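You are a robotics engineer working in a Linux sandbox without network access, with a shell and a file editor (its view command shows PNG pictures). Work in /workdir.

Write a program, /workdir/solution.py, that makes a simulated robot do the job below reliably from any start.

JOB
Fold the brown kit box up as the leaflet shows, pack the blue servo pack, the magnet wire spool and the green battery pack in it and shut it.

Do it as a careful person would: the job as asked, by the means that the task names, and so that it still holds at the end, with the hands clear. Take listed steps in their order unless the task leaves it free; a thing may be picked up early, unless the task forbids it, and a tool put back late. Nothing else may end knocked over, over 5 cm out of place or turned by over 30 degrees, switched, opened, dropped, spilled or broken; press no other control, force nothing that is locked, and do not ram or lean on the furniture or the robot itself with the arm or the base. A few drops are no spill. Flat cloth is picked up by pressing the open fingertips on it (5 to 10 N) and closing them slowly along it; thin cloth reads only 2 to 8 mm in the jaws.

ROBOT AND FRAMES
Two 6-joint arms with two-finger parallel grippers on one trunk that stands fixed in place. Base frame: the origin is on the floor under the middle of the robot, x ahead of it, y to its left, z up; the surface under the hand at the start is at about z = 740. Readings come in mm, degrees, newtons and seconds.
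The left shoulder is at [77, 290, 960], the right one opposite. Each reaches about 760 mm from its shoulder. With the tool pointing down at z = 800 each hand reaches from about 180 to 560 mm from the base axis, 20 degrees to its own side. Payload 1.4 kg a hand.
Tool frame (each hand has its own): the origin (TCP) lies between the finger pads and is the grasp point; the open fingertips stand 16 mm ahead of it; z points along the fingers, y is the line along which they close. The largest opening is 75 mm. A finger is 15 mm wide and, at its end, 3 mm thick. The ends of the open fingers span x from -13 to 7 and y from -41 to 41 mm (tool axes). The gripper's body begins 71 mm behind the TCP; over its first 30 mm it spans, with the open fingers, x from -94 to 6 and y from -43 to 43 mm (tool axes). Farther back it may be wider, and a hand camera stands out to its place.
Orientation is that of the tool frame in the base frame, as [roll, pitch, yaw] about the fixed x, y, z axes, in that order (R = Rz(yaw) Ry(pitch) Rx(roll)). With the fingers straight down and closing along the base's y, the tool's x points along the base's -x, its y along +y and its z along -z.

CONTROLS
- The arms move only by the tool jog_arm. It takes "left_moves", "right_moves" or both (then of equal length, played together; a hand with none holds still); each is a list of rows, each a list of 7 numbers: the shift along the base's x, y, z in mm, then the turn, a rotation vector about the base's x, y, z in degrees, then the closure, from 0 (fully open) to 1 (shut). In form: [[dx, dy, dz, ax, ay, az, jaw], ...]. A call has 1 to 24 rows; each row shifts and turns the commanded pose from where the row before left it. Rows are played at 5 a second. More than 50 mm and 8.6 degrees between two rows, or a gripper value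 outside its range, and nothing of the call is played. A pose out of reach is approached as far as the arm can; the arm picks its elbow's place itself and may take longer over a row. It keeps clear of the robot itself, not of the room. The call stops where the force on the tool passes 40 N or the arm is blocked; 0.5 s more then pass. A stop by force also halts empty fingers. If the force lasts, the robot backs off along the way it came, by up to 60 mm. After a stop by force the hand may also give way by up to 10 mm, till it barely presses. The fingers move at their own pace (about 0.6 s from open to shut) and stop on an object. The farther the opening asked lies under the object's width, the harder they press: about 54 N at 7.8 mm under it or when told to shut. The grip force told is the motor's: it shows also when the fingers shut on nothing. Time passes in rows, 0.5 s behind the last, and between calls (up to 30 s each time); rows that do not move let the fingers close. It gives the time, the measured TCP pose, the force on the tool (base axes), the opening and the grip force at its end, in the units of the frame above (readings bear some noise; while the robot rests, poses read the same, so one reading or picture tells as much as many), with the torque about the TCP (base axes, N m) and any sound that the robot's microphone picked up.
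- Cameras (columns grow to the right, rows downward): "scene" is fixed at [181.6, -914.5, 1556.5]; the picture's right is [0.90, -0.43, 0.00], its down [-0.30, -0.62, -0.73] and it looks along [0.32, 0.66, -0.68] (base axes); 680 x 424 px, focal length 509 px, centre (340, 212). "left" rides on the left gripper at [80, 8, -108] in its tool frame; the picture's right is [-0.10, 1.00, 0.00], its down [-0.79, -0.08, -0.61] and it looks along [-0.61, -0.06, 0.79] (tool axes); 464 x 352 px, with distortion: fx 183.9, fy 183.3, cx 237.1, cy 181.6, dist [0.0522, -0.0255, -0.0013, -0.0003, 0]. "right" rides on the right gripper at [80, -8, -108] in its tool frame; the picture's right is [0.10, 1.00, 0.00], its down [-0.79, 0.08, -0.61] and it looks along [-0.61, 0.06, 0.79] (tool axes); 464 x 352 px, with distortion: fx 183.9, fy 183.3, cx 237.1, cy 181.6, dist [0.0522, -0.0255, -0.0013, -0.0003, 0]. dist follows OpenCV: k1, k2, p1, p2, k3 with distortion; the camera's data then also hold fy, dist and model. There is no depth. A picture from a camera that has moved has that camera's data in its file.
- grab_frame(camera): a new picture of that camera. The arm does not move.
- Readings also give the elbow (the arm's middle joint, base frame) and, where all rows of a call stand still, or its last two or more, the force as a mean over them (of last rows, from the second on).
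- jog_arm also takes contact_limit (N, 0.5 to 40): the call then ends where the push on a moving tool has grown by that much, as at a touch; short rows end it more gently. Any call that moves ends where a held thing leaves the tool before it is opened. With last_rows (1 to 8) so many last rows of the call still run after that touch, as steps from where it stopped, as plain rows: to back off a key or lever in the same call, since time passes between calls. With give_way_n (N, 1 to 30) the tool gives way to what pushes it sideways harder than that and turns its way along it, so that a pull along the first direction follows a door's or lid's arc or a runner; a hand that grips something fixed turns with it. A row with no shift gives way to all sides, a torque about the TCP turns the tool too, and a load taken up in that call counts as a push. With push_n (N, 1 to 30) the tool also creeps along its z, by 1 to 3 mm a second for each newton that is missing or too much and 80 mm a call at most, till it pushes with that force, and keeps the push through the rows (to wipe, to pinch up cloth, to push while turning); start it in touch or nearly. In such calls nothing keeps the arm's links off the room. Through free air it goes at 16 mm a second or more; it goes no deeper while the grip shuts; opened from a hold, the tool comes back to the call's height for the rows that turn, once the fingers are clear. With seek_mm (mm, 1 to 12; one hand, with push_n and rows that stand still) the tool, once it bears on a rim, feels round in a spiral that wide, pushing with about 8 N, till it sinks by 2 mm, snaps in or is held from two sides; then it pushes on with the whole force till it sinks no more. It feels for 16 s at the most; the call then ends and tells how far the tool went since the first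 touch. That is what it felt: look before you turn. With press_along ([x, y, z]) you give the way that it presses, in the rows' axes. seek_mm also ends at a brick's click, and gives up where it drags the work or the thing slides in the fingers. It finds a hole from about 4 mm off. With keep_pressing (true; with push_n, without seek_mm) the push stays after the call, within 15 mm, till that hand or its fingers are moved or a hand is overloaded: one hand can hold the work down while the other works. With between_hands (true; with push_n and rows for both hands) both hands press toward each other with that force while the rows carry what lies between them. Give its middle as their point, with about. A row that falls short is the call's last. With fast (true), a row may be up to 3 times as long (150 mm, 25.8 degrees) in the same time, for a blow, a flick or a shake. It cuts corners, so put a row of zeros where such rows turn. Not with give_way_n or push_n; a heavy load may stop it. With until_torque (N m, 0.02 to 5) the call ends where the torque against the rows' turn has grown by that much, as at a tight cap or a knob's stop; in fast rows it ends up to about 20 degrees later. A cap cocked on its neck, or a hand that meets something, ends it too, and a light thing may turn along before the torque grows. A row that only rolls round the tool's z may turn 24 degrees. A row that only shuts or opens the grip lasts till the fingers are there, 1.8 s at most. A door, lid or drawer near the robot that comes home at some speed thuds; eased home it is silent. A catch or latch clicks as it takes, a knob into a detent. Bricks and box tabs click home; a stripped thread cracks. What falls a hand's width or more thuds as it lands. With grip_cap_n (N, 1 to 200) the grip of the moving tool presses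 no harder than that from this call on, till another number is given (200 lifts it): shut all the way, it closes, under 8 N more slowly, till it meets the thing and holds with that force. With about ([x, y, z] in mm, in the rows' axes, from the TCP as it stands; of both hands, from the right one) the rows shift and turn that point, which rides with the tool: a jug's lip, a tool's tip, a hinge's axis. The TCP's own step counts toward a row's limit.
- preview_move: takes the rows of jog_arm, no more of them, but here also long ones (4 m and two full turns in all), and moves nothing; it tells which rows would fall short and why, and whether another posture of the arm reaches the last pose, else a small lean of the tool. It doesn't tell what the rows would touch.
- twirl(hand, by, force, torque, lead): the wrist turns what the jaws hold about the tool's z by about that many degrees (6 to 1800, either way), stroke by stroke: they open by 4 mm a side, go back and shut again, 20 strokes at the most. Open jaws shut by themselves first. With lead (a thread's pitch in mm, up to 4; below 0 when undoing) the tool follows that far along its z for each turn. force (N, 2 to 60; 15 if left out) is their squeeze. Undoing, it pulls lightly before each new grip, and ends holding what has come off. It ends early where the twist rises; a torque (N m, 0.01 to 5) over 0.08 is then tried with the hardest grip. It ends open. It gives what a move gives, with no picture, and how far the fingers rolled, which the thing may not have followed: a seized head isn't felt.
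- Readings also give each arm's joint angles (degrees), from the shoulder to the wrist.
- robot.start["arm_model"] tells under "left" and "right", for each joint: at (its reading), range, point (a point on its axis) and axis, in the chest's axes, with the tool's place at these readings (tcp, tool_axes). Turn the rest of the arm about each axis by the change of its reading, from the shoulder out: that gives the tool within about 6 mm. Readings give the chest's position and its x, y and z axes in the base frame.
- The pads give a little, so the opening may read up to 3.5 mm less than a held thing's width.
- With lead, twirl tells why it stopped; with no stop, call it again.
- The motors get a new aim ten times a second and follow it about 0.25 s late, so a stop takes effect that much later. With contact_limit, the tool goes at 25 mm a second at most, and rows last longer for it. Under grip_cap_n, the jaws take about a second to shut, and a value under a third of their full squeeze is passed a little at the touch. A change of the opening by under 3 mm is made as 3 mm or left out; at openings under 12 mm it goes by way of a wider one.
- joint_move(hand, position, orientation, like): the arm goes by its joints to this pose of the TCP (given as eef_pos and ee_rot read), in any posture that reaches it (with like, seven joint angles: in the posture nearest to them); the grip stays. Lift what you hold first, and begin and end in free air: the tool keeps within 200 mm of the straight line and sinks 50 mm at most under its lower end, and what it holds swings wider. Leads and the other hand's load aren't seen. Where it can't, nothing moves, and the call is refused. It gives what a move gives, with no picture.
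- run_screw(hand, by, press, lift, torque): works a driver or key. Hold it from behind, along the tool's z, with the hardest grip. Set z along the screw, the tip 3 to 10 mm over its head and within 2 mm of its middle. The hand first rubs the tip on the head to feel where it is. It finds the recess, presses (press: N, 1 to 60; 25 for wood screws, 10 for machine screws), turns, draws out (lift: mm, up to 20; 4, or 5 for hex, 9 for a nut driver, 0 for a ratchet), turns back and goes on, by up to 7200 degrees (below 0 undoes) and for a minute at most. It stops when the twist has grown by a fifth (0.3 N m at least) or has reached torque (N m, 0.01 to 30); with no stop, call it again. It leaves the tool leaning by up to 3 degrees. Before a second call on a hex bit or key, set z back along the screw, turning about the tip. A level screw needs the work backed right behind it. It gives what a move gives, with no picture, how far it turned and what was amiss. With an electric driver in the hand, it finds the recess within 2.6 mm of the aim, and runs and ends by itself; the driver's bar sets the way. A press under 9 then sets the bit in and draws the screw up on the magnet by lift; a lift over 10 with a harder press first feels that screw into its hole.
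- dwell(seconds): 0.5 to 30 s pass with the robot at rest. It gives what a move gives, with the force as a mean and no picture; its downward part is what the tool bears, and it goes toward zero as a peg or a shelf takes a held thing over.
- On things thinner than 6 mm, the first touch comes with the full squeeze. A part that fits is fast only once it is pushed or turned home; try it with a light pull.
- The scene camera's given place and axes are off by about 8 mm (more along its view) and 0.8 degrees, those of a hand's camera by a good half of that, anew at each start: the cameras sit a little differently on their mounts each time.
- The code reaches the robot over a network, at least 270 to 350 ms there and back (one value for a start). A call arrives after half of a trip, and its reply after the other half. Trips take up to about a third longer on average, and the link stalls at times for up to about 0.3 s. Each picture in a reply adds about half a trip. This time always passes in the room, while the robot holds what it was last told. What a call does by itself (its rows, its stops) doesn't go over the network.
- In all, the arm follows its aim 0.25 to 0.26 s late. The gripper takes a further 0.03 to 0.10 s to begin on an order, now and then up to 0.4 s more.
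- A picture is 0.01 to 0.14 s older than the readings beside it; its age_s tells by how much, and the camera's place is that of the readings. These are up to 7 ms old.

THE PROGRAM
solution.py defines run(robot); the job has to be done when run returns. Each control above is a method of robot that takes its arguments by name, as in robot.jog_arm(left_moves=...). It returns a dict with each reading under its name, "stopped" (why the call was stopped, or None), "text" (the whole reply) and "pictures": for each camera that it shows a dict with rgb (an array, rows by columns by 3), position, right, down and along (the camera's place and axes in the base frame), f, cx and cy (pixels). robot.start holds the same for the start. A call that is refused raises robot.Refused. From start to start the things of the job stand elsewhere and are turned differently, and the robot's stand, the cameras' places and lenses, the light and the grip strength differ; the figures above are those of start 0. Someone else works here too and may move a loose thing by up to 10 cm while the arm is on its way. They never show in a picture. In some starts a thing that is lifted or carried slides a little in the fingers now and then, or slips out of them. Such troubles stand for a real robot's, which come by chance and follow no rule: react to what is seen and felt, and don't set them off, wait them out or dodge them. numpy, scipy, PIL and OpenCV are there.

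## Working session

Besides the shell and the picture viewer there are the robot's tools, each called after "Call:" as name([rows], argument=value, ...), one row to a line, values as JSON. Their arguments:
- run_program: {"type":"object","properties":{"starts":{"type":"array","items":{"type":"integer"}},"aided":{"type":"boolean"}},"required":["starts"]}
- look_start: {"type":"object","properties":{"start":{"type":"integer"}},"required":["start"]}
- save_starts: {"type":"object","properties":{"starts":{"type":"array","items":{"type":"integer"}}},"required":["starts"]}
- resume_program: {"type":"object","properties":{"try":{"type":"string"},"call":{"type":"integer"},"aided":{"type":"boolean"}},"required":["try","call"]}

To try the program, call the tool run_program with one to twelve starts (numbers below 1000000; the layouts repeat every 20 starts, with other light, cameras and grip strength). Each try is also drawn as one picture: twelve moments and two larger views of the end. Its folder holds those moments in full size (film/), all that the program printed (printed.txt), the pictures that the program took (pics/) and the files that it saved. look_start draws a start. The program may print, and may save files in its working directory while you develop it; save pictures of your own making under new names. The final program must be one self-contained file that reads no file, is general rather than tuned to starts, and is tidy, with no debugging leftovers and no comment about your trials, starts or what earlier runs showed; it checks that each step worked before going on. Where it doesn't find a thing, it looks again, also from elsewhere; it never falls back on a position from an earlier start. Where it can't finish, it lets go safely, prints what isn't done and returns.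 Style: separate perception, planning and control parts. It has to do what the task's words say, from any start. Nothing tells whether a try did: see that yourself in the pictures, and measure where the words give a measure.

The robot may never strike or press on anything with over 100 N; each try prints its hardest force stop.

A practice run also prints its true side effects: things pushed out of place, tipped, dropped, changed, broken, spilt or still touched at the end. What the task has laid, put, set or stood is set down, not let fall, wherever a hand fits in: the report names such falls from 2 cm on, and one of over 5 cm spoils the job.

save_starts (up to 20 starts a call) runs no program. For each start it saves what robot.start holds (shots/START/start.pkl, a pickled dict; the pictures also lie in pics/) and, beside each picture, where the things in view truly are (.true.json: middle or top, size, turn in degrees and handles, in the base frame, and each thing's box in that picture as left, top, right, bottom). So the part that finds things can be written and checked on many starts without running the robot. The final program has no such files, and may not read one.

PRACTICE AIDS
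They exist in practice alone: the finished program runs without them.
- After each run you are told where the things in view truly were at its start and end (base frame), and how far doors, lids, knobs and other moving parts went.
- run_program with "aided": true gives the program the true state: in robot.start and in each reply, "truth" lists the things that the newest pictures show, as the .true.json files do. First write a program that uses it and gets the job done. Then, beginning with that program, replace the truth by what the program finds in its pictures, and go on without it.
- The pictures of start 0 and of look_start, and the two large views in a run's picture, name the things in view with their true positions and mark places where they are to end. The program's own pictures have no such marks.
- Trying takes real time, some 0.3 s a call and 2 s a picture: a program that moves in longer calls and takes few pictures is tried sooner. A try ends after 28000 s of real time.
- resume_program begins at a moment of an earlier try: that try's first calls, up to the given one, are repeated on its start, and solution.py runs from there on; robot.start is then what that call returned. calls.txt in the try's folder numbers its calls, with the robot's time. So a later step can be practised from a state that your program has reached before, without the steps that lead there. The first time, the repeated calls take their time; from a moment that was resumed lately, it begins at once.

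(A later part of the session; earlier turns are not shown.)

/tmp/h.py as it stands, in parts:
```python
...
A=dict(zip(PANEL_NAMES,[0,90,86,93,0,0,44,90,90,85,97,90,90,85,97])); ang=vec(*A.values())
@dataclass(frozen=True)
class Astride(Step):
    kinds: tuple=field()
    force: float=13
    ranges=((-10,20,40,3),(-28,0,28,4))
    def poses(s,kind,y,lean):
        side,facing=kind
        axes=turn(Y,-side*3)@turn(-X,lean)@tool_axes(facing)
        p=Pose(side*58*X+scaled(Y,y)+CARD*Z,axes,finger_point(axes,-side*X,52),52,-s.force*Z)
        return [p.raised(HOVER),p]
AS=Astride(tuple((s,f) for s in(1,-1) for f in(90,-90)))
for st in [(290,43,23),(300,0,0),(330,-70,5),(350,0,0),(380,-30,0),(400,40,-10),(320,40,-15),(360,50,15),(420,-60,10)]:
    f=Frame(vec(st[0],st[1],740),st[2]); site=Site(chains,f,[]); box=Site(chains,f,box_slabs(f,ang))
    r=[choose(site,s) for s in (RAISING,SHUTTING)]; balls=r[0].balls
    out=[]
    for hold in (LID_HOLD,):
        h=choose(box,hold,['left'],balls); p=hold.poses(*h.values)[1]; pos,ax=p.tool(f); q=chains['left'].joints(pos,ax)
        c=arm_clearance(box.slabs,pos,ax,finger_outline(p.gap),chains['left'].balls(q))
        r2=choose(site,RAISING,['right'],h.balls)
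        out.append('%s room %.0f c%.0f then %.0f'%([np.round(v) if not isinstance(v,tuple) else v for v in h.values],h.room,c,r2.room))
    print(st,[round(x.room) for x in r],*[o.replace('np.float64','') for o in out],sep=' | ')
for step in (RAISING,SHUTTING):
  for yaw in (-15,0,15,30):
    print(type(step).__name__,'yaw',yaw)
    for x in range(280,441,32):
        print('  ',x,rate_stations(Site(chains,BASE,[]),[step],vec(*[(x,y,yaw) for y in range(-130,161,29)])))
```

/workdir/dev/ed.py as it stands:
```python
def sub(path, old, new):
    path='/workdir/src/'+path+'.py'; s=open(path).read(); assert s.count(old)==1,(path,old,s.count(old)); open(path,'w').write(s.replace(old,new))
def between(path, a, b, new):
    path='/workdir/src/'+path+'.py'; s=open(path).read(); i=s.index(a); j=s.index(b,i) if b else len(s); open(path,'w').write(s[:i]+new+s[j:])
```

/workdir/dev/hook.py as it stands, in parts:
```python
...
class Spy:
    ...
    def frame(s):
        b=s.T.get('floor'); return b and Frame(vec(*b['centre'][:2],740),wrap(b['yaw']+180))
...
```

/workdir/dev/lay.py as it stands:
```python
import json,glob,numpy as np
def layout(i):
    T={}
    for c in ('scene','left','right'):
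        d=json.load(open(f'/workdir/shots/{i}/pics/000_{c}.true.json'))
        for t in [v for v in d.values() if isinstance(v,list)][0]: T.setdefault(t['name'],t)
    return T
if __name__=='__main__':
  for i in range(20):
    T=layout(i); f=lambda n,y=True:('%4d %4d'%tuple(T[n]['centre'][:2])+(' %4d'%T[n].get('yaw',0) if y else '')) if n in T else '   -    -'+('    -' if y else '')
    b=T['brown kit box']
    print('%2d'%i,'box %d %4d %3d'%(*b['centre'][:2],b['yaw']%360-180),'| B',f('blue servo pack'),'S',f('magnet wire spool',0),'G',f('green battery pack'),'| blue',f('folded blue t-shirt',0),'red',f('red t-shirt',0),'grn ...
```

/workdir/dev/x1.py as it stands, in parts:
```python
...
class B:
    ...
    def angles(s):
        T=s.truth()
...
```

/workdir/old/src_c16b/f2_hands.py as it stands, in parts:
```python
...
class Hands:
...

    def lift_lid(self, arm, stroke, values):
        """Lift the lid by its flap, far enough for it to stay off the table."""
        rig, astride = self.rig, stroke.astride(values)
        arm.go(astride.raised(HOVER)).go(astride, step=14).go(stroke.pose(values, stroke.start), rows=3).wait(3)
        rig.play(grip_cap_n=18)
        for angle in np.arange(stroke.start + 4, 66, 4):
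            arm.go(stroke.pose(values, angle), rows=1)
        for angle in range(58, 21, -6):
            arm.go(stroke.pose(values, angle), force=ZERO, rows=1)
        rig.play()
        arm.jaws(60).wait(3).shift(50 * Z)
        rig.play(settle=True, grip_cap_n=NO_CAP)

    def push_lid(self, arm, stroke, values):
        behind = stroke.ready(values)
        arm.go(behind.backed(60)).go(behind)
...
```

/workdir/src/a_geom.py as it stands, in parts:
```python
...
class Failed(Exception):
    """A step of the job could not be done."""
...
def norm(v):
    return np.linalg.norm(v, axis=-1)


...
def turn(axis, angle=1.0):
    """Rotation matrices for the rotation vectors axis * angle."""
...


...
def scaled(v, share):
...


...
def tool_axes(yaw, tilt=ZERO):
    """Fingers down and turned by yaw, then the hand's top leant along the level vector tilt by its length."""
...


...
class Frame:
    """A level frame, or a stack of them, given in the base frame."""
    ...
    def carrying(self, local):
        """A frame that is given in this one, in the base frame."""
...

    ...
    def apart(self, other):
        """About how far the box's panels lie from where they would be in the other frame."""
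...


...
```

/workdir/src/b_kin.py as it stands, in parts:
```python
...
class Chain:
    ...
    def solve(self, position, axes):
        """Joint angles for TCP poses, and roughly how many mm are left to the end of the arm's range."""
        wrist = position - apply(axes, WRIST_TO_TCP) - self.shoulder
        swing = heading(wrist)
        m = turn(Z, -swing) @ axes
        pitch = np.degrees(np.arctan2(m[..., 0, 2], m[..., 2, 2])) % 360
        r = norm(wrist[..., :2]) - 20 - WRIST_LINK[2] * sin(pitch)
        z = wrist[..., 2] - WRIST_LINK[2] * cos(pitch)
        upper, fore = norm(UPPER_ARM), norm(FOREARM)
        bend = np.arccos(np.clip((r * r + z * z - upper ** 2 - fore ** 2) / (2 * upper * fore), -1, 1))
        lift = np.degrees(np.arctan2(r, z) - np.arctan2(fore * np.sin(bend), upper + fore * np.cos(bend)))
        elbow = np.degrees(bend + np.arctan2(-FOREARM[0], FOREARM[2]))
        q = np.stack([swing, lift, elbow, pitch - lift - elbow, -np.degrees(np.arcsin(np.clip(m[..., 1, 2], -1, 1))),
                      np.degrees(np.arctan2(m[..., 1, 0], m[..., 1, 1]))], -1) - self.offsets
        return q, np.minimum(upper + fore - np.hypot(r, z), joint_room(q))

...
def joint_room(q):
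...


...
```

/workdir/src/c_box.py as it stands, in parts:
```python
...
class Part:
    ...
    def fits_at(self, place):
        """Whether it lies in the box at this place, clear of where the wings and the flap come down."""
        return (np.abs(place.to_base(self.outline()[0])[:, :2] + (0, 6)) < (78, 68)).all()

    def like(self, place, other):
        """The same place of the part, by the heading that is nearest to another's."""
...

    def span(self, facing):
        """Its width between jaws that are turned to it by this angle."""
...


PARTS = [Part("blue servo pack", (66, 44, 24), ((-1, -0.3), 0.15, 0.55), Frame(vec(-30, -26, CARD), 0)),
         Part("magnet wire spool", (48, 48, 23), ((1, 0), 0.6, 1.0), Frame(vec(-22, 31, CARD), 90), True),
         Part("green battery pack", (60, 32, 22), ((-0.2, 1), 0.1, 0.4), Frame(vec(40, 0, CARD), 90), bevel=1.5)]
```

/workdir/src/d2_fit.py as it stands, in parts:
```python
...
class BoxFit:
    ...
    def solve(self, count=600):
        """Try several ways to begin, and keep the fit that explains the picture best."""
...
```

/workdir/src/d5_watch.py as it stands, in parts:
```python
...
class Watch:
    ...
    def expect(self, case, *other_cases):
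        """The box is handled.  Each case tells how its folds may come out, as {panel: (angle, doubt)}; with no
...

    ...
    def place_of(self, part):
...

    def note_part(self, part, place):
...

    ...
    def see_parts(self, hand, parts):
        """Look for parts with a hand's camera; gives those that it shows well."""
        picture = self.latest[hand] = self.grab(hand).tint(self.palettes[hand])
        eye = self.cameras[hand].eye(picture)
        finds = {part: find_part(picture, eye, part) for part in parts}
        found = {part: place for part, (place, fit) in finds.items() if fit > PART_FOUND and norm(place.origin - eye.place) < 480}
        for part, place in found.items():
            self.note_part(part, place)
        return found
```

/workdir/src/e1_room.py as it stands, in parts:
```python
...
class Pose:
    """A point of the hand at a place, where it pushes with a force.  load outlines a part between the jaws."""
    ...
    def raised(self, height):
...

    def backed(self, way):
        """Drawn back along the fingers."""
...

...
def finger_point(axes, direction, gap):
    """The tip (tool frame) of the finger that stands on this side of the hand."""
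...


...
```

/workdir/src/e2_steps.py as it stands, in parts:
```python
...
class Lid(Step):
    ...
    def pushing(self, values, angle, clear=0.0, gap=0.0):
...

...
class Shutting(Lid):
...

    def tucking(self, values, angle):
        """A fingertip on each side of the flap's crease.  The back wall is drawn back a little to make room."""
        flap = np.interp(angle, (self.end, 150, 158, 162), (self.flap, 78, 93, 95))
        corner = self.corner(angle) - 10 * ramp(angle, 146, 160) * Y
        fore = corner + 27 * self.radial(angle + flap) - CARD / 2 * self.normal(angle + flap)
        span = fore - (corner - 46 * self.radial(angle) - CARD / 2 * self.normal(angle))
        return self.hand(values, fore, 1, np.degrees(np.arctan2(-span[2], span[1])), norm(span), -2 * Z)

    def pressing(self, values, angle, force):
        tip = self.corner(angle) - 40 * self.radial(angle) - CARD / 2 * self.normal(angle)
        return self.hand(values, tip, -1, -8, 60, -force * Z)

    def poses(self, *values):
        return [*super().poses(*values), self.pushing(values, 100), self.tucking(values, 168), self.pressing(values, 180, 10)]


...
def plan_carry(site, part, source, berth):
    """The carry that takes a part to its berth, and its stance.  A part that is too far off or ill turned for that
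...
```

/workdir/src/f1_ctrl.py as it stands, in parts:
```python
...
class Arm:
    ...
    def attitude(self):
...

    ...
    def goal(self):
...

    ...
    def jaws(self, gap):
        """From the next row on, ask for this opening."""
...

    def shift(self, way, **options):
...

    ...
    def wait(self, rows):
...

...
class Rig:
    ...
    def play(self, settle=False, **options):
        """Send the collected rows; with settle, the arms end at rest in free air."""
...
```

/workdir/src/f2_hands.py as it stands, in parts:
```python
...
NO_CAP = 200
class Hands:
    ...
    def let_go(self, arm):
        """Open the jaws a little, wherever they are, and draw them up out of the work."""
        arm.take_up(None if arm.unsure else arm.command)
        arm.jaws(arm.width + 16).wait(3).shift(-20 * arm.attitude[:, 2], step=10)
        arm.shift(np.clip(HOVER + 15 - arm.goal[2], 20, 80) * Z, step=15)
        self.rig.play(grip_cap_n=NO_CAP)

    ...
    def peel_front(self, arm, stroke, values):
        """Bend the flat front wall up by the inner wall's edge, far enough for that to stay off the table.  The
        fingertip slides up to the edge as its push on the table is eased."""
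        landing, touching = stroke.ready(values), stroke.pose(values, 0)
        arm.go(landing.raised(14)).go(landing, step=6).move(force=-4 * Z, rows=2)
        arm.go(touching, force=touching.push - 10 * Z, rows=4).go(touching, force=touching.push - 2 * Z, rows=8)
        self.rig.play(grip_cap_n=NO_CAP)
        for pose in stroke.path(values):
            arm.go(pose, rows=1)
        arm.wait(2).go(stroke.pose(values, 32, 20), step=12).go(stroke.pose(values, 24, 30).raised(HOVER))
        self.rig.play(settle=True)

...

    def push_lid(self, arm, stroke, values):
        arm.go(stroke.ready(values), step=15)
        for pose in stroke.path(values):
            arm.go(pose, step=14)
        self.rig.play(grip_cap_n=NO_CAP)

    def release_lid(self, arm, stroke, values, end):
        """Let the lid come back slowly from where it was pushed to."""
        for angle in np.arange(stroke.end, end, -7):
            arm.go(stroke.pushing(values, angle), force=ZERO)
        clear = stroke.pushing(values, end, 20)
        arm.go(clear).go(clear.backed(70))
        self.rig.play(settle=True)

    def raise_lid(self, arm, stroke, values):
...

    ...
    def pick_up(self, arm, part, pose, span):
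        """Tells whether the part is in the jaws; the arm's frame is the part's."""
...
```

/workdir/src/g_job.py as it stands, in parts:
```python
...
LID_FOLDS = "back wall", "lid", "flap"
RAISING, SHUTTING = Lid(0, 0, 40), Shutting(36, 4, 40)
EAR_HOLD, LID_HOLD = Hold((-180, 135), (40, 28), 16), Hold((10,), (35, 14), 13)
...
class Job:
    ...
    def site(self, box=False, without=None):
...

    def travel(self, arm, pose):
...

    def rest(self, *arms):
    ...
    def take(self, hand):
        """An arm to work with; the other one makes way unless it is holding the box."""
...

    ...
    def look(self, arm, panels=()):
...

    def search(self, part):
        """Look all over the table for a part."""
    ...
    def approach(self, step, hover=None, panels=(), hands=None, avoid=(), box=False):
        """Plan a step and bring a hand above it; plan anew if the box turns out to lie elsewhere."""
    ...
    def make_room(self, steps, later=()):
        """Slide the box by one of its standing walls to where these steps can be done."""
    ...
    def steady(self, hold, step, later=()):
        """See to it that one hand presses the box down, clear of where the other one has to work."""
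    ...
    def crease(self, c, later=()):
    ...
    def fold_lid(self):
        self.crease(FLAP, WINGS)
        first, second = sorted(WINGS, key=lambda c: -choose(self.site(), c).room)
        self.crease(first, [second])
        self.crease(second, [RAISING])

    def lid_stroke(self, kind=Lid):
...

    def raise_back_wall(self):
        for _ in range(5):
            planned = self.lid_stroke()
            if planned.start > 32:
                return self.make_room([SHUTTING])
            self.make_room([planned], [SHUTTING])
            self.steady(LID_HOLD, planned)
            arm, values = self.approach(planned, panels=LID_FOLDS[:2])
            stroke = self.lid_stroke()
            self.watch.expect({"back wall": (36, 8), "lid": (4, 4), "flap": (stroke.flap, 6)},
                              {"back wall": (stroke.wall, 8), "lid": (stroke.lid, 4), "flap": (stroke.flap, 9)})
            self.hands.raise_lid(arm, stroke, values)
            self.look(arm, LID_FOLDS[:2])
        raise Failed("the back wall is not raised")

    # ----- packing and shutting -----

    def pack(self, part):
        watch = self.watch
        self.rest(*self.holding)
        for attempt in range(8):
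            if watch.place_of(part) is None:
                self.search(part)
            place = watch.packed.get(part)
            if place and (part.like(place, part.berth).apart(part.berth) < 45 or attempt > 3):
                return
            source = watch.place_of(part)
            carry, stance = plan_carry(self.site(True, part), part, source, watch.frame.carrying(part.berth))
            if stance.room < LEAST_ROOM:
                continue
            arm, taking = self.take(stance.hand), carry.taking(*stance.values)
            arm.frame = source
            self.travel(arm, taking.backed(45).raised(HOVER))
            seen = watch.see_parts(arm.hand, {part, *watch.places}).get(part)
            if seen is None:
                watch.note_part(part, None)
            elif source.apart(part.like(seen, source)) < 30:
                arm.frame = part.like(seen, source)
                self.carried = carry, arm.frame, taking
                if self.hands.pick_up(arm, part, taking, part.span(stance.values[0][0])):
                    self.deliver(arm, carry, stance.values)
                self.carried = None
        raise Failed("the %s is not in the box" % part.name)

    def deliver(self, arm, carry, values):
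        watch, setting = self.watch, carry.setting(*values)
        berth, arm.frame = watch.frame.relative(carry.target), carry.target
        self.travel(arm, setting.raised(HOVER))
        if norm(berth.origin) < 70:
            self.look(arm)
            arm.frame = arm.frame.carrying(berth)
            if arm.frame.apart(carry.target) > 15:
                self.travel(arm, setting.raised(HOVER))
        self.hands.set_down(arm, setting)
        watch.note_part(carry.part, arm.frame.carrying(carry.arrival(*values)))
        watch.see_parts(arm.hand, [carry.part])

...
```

```bash
cd /workdir; cat > /tmp/e6.py <<'EOF'
exec(open('/workdir/dev/ed.py').read())
between('e2_steps','@dataclass(frozen=True)\nclass Lid(Step):','    def tucking(self, values, angle)','''@dataclass(frozen=True)
class Lid(Step):
    """A stroke on the back wall, the lid and its flap, which rest at these angles.  The angle of a pose is the sum of
    the first two folds; the back wall stops at a right angle."""
    wall: float
    lid: float
    flap: float
    hands, ranges = ("right",), ((-35, 0, 35, 4), (-20, 0, 20, 8))

    @property
    def start(self):
        return self.wall + self.lid

    @staticmethod
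    def radial(angle):
        return vec(0, -cos(angle), sin(angle))

    @staticmethod
    def normal(angle):
        return vec(0, sin(angle), cos(angle))

    def corner(self, angle):
        """The flap's crease.  The lid's own crease takes more of the turn once it has been bent."""
        wall = min(self.wall + np.interp(self.lid, (8, 30), (0.86, 0.64)) * (angle - self.start), 90)
        return vec(0, -74.5, CARD / 2) + 49.2 * self.radial(wall) + 139 * self.radial(angle)

    @staticmethod
    def hand(values, tip, side, lean, gap, force=None):
        """With the tip of its finger on this side along y at a place; for side 0, with the middle between the tips."""
        facing, slide, roll = values
        axes = turn(-X, lean) @ turn(Y, roll) @ tool_axes(facing)
        return Pose(tip + scaled(X, slide), axes, finger_point(axes, side * Y, gap), gap, force)


class Lifting(Lid):
    """The creased flap is taken between the jaws.  It is pulled as it rises, so that the back wall folds, not the lid."""
    end = 66.0

    def pose(self, values, angle, gap=0.0):
        slope = angle + self.flap
        tip = self.corner(angle) + 16 * self.radial(slope) - 12 * max(cos(slope), 0) * Y
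        force = (self.normal(angle) + 3 * self.radial(angle)) * (angle > self.start)
        return self.hand(values, tip, 0, np.clip(slope - 90, 0, 24), gap, force)

    def astride(self, values):
        return self.pose(values, self.start, 28 + 24 * cos(self.start + self.flap))

    def poses(self, *values):
        return [self.astride(values).raised(HOVER), self.pose(values, self.start), self.pose(values, self.end)]


class Pushing(Lid):
    """The shut fingers get under the lifted lid and push it until the back wall is square."""
    end, last_overlap = 106.0, 22.0

    def pose(self, values, angle, clear=0.0, gap=0.0):
        lean = np.interp(angle, (15, 45, 110, 138), (-54, -40, -36, -44))
        slope, overlap = max(angle, 110 + lean), np.interp(angle, (55, 120), (22, self.last_overlap))
        tip = self.corner(angle) - overlap * self.radial(slope) - (CARD + clear) * self.normal(slope)
        return self.hand(values, np.maximum(tip, (0, -np.inf, 10)), -1, lean, gap, 1.5 * self.normal(angle) * (clear == 0))

    def ready(self, values):
        return self.pose(values, self.start, 24)

    def path(self, values):
        return [self.pose(values, angle) for angle in np.linspace(self.start, self.end, int((self.end - self.start) / 4) + 2)]

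    def poses(self, *values):
        return [self.ready(values).backed(40).raised(self.corner(self.start)[2] + 50), self.ready(values), self.pose(values, self.end)]


class Shutting(Pushing):
    """The fingers slide down along the lid as they push it right over, which presses the box on the table.  Then one
    of them holds the lid, and the other one bends the flap and leads it in behind the front wall."""
    end, last_overlap = 138.0, 46.0

''')
sub('e2_steps','self.pushing(values, 100), self.tucking','self.pose(values, 100), self.tucking')
sub('e2_steps','''        return self.hand(values, tip, -1, -8, 60, -force * Z)''','''        return self.hand(values, tip, -1, -8, 60, -force * Z)''')
s=open('/workdir/src/f2_hands.py').read().replace('stroke.pushing(','stroke.pose('); open('/workdir/src/f2_hands.py','w').write(s)
sub('f2_hands','''    def push_lid(self''','''    def lift_lid(self, arm, stroke, values):
        """Lift the lid by its flap, far enough for it to stay off the table."""
        rig, astride = self.rig, stroke.astride(values)
        arm.go(astride, step=14).go(stroke.pose(values, stroke.start), rows=3).wait(3)
        rig.play(grip_cap_n=18)
        for angle in np.arange(stroke.end, stroke.start, -4)[::-1]:
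            arm.go(stroke.pose(values, angle), rows=1)
        arm.wait(2)
        for angle in np.arange(stroke.end, 21, -6):
            arm.go(stroke.pose(values, angle), force=ZERO, rows=1)
        rig.play()
        arm.jaws(60).wait(3).shift(50 * Z)
        rig.play(settle=True, grip_cap_n=NO_CAP)

    def push_lid(self''')
sub('f2_hands','''        arm.jaws(arm.width + 16).wait(3).shift(-20 * arm.attitude[:, 2], step=10)
        arm.shift(np.clip(HOVER + 15 - arm.goal[2], 20, 80) * Z, step=15)
''','''        inward = arm.frame.axes.T @ (SHOULDER[arm.hand] - arm.position)
        inward *= np.clip(15 - arm.chain.solve(arm.position, arm.axes)[1], 0, 30) / norm(inward)
        arm.jaws(arm.width + 16).wait(3).shift(inward / 3 - 20 * arm.attitude[:, 2], step=10)
        arm.shift(inward + np.clip(HOVER + 15 - arm.goal[2], 20, 80) * Z, step=15)
''')
sub('f2_hands','''"""Open the jaws a little, wherever they are, and draw them up out of the work."""''','''"""Open the jaws a little, wherever they are, and draw them up out of the work; a stretched arm is drawn in."""''')
sub('b_kin','''        return q, np.minimum(upper + fore - np.hypot(r, z), joint_room(q))''','''        stretch = np.interp(upper + fore - np.hypot(r, z), (-500, 0, 8, 24, 500), (-500, -16, -10, 14, 500))
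        return q, np.minimum(stretch, joint_room(q))''')
sub('b_kin','''"""Joint angles for TCP poses, and roughly how many mm are left to the end of the arm's range."""''','''"""Joint angles for TCP poses, and roughly how many mm are left to the end of the arm's range.  That ends short of
        the straight arm, where the joints' friction reads as a great force."""''')
sub('g_job','RAISING, SHUTTING = Lid(0, 0, 40), Shutting(36, 4, 40)','LIFTING, PUSHING, SHUTTING = Lifting(0, 0, 40), Pushing(12, 2, 40), Shutting(36, 4, 40)')
sub('g_job','self.crease(second, [RAISING])','self.crease(second, [LIFTING, PUSHING])')
between('g_job','    def raise_back_wall','    # ----- packing','''    def raise_back_wall(self):
        watch = self.watch
        for _ in range(6):
            start = self.lid_stroke().start
            if start > 32:
                return self.make_room([SHUTTING])
            kind, steps = (Lifting, [LIFTING, PUSHING]) if start < 8 else (Pushing, [PUSHING])
            self.make_room(steps, [SHUTTING])
            self.steady(LID_HOLD, steps[0], steps[1:])
            arm, values = self.approach(self.lid_stroke(kind), panels=LID_FOLDS[:2])
            stroke = self.lid_stroke(kind)
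            if kind is Lifting:
                watch.expect({"back wall": (14, 8), "lid": (1, 2), "flap": (44, 6)})
                self.hands.lift_lid(arm, stroke, values)
            else:
                watch.expect({"back wall": (34, 10), "lid": (4, 3), "flap": (stroke.flap, 4)})
                self.hands.raise_lid(arm, stroke, values)
            self.look(arm, LID_FOLDS[:2])
        raise Failed("the back wall is not raised")

''')
sub('c_box','Frame(vec(-30, -26, CARD), 0)','Frame(vec(-30, -28, CARD), 0)')
sub('c_box','Frame(vec(-22, 31, CARD), 90)','Frame(vec(-22, 27, CARD), 90)')
sub('c_box','+ (0, 6)) < (78, 68)).all()','+ (0, 5)) < (79, 70)).all()')
sub('d5_watch','''        """Look for parts with a hand's camera; gives those that it shows well."""''','''        """Look for parts with a hand's camera; gives those that it shows well.  In the box, the walls hide so much of
        them that only a plain shift counts."""''')
sub('d5_watch','''            self.note_part(part, place)
        return found''','''            if part not in self.packed or norm((place.origin - self.place_of(part).origin)[:2]) > 15:
                self.note_part(part, place)
        return found''')
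between('g_job','    def pack(self','    def deliver','''    def pack(self, part):
        watch = self.watch
        self.rest(*self.holding)
        for attempt in range(8):
            lost = watch.place_of(part) is None
            if lost:
                self.search(part)
            place = watch.packed.get(part)
            if place and (part.like(place, part.berth).apart(part.berth) < 45 or attempt > 3):
                return
            source = watch.place_of(part)
            carry, stance = plan_carry(self.site(True, part), part, source, watch.frame.carrying(part.berth))
            if stance.room < LEAST_ROOM:
                watch.note_part(part, None)
                continue
            arm, taking = self.take(stance.hand), carry.taking(*stance.values)
            arm.frame = source
            self.travel(arm, taking.backed(45).raised(HOVER))
            seen = watch.see_parts(arm.hand, {part, *watch.places}).get(part, source if lost else None)
            if seen is None:
                watch.note_part(part, None)
            elif source.apart(part.like(seen, source)) < 30:
                arm.frame = part.like(seen, source)
                self.carried = carry, arm.frame, taking
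                if self.hands.pick_up(arm, part, taking, part.span(stance.values[0][0])):
                    self.deliver(arm, carry, stance.values)
                self.carried = None
        raise Failed("the %s is not in the box" % part.name)

''')
EOF
python /tmp/e6.py; sed -i 's/RAISING,SHUTTING/PUSHING,LIFTING,SHUTTING/g; s/balls=r\[0\].balls/balls=np.vstack([r[0].balls,r[1].balls])/; s/choose(site,RAISING/choose(site,PUSHING/' /tmp/h.py; python /tmp/h.py | head -66
```

```text
(290, 43, 23) | [24, 24, 24] | [np.int64(10), (24.0), (-5.0), (19.0), (-0.0), (14.0)] room 13 c2 then 24
(300, 0, 0) | [24, 24, 24] | [np.int64(10), (32.0), (-3.0), (35.0), (-14.0), (10.0)] room 19 c4 then 22
(330, -70, 5) | [24, 24, 24] | [np.int64(10), (21.0), (-6.0), (20.0), (0.0), (11.0)] room 17 c2 then 24
(350, 0, 0) | [24, 24, 24] | [np.int64(10), (15.0), (4.0), (-0.0), (19.0), (11.0)] room 17 c2 then 24
(380, -30, 0) | [24, 24, 24] | [np.int64(10), (29.0), (-10.0), (23.0), (-12.0), (14.0)] room 19 c4 then 24
(400, 40, -10) | [24, 24, -28] | [np.int64(10), (27.0), (-2.0), (32.0), (-11.0), (11.0)] room 19 c3 then 21
(320, 40, -15) | [8, 13, -11] | [np.int64(10), (-32.0), (2.0), (-76.0), (-18.0), (18.0)] room 20 c4 then 8
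(360, 50, 15) | [24, 24, 24] | [np.int64(10), (35.0), (0.0), (31.0), (-15.0), (10.0)] room 18 c4 then 23
(420, -60, 10) | [21, 24, 24] | [np.int64(10), (31.0), (1.0), (10.0), (-5.0), (10.0)] room 15 c2 then 21
Pushing yaw -15
   280 [-24. -24. -24. -24. -24. -24. -24. -24. -24. -24. -24.]
   312 [-14. -14. -14. -14. -14. -14. -14. -14. -14. -14. -14.]
   344 [10. 10. 10. 10. 10. 10. 10. 10. 10. 10. 10.]
   376 [11. 14. 14. 14. 14. 14. 14. 14. 14. 14. 14.]
   408 [22. 22. 22. 22. 22. 22. 22. 22. 22. 22. 22.]
   440 [22. 22. 22. 22. 22. 22. 22. 22. 22. 22. 22.]
Pushing yaw 0
   280 [ 6.  8. 11. 14. 14. 14. 14. 14. 14. 14. 14.]
   312 [13. 17. 22. 22. 22. 22. 22. 22. 22. 22. 22.]
   344 [13. 20. 22. 22. 22. 22. 22. 22. 22. 22. 22.]
   376 [13. 20. 22. 22. 22. 22. 22. 22. 22. 22. 22.]
   408 [13. 18. 20. 22. 22. 22. 22. 22. 22. 22. 22.]
   440 [13. 15. 20. 22. 22. 22. 22. 22. 22. 22. 22.]
Pushing yaw 15
   280 [-8.  4. 13. 19. 22. 22. 22. 22. 22. 22. 22.]
   312 [-14.  -0.  13.  15.  20.  22.  22.  22.  22.  22.  22.]
   344 [-23.  -7.   8.  13.  19.  20.  22.  22.  22.  22.  22.]
   376 [-39. -17.   0.  13.  13.  20.  20.  22.  22.  22.  22.]
   408 [-56. -41. -13.   6.  13.  15.  20.  20.  22.  22.  20.]
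   440 [-54. -46. -40. -12.  10.  13.  13.  20.  20.  20.  20.]
Pushing yaw 30
   280 [-57. -37. -23.  -9.   3.  13.  13.  20.  20.  22.  22.]
   312 [-60. -68. -43. -25. -10.   4.  13.  13.  18.  20.  20.]
   344 [-70. -66. -61. -56. -36. -15.   1.  13.  13.  13.  17.]
   376 [-75. -74. -61. -53. -47. -41. -33. -20.  -9.  -1.   5.]
   408 [-75. -79. -78. -79. -69. -59. -51. -44. -38. -33. -29.]
   440 [-85. -80. -80. -91. -95. -89. -81. -74. -69. -64. -61.]
Lifting yaw -15
   280 [ 16.  14.  11.   9.   8.   8.   7.   4.   3.  -4. -10.]
   312 [ 17.  17.  17.  15.  11.   7.   4.   4.  -1.  -8. -16.]
   344 [22. 19. 15. 14. 14. 12.  7.  6. -1. -2. -3.]
   376 [24. 24. 22. 22. 22. 16. 15.  7. -2. -1. -1.]
   408 [24. 22. 22. 22. 20. 18. 16. 10.  0. -7. -3.]
   440 [ 22.  22.  22.  20.  20.  16.  16.   6.  -7. -16. -12.]
Lifting yaw 0
   280 [23. 23. 23. 21. 21. 21. 16. 10. 10.  4.  0.]
   312 [24. 24. 24. 24. 23. 22. 22. 17. 16.  8.  0.]
   344 [24. 24. 24. 24. 22. 22. 20. 20. 16. 15.  4.]
   376 [24. 24. 24. 22. 22. 22. 20. 19. 16. 11. -3.]
   408 [ 24.  24.  22.  22.  22.  20.  20.  16.  16.   5. -18.]
   440 [ 22.  22.  22.  22.  20.  20.  16.  16.   9. -12. -29.]
Lifting yaw 15
   280 [24. 24. 24. 24. 24. 24. 22. 22. 20. 20. 16.]
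   312 [24. 24. 24. 24. 24. 23. 22. 22. 20. 19. 16.]
   344 [24. 24. 24. 24. 24. 22. 22. 20. 20. 16. 16.]
   376 [24. 24. 24. 24. 22. 22. 20. 20. 19. 16.  2.]
   408 [ 24.  24.  22.  22.  22.  20.  20.  20.  16.   4. -18.]
   440 [ 22.  22.  22.  22.  20.  20.  20.  16.  -1. -19. -37.]
Lifting yaw 30
   280 [24. 24. 24. 24. 24. 24. 23. 22. 22. 20. 20.]
   312 [24. 24. 24. 24. 24. 24. 22. 22. 20. 20. 16.]
   344 [24. 24. 24. 24. 24. 22. 22. 20. 20. 20. 12.]
   376 [ 24.  24.  24.  24.  22.  22.  20.  20.  20.  14. -12.]
   408 [ 20.  20.  20.  20.  20.  20.  20.  16.  10. -12. -30.]
   440 [ 16.  16.  18.  20.  19.  16.  16.   1. -16. -33. -50.]
Shutting yaw -15
```

```bash
cd /workdir && cat solution.py && (timeout 280 python dev/dry.py "[12]" > /tmp/d12.txt 2>&1 & timeout 280 python dev/dry.py "[9]" > /tmp/d9.txt 2>&1; wait); tail -n 15 /tmp/d12.txt /tmp/d9.txt
```

```text
exec(open('/workdir/dev/hook.py').read())
VERBOSE={'shut_lid','raise_lid','pick_up','set_down'}
WATCHED=['back wall','lid','flap','far wing','near wing','far back ear','near back ear']
lim('shut_lid',2); lim('raise_lid',2); lim('pick_up',8)
def resumed(job):
    a=job.rig['right']; a.lag_up,a.lag_down,a.unsure=JOINT_FRICTION.copy(),-JOINT_FRICTION,True
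    job.watch.angles[panel_numbers('near wing','far wing')]=97; job.watch.disturb('flap',6)
    steps_from(job,5)
def run(robot):
    (wrapped(resumed,find_snap('071_start*/snap_4.pkl')) if robot.start.get('time_s',0)>5 else wrapped(steps_from))(robot)
==> /tmp/d12.txt <==
12 (368,70,-2) 9>17 | (348,58,-16) -14>14 | (378,93,-7) -12>23 | (316,134,25) -42>20 | (290,-20,1) -34>24 | end  cpu 37  t=379/1037

==> /tmp/d9.txt <==
9 (403,83,-9) -13>23 | (409,105,25) 4>17 | (355,56,4) -86>24 | (436,45,-13) -37>8 | (424,88,-8) -21>21 | (363,116,20) -46>18 | (340,-88,-6) -44>24 | end  cpu 62  t=494/1348
```

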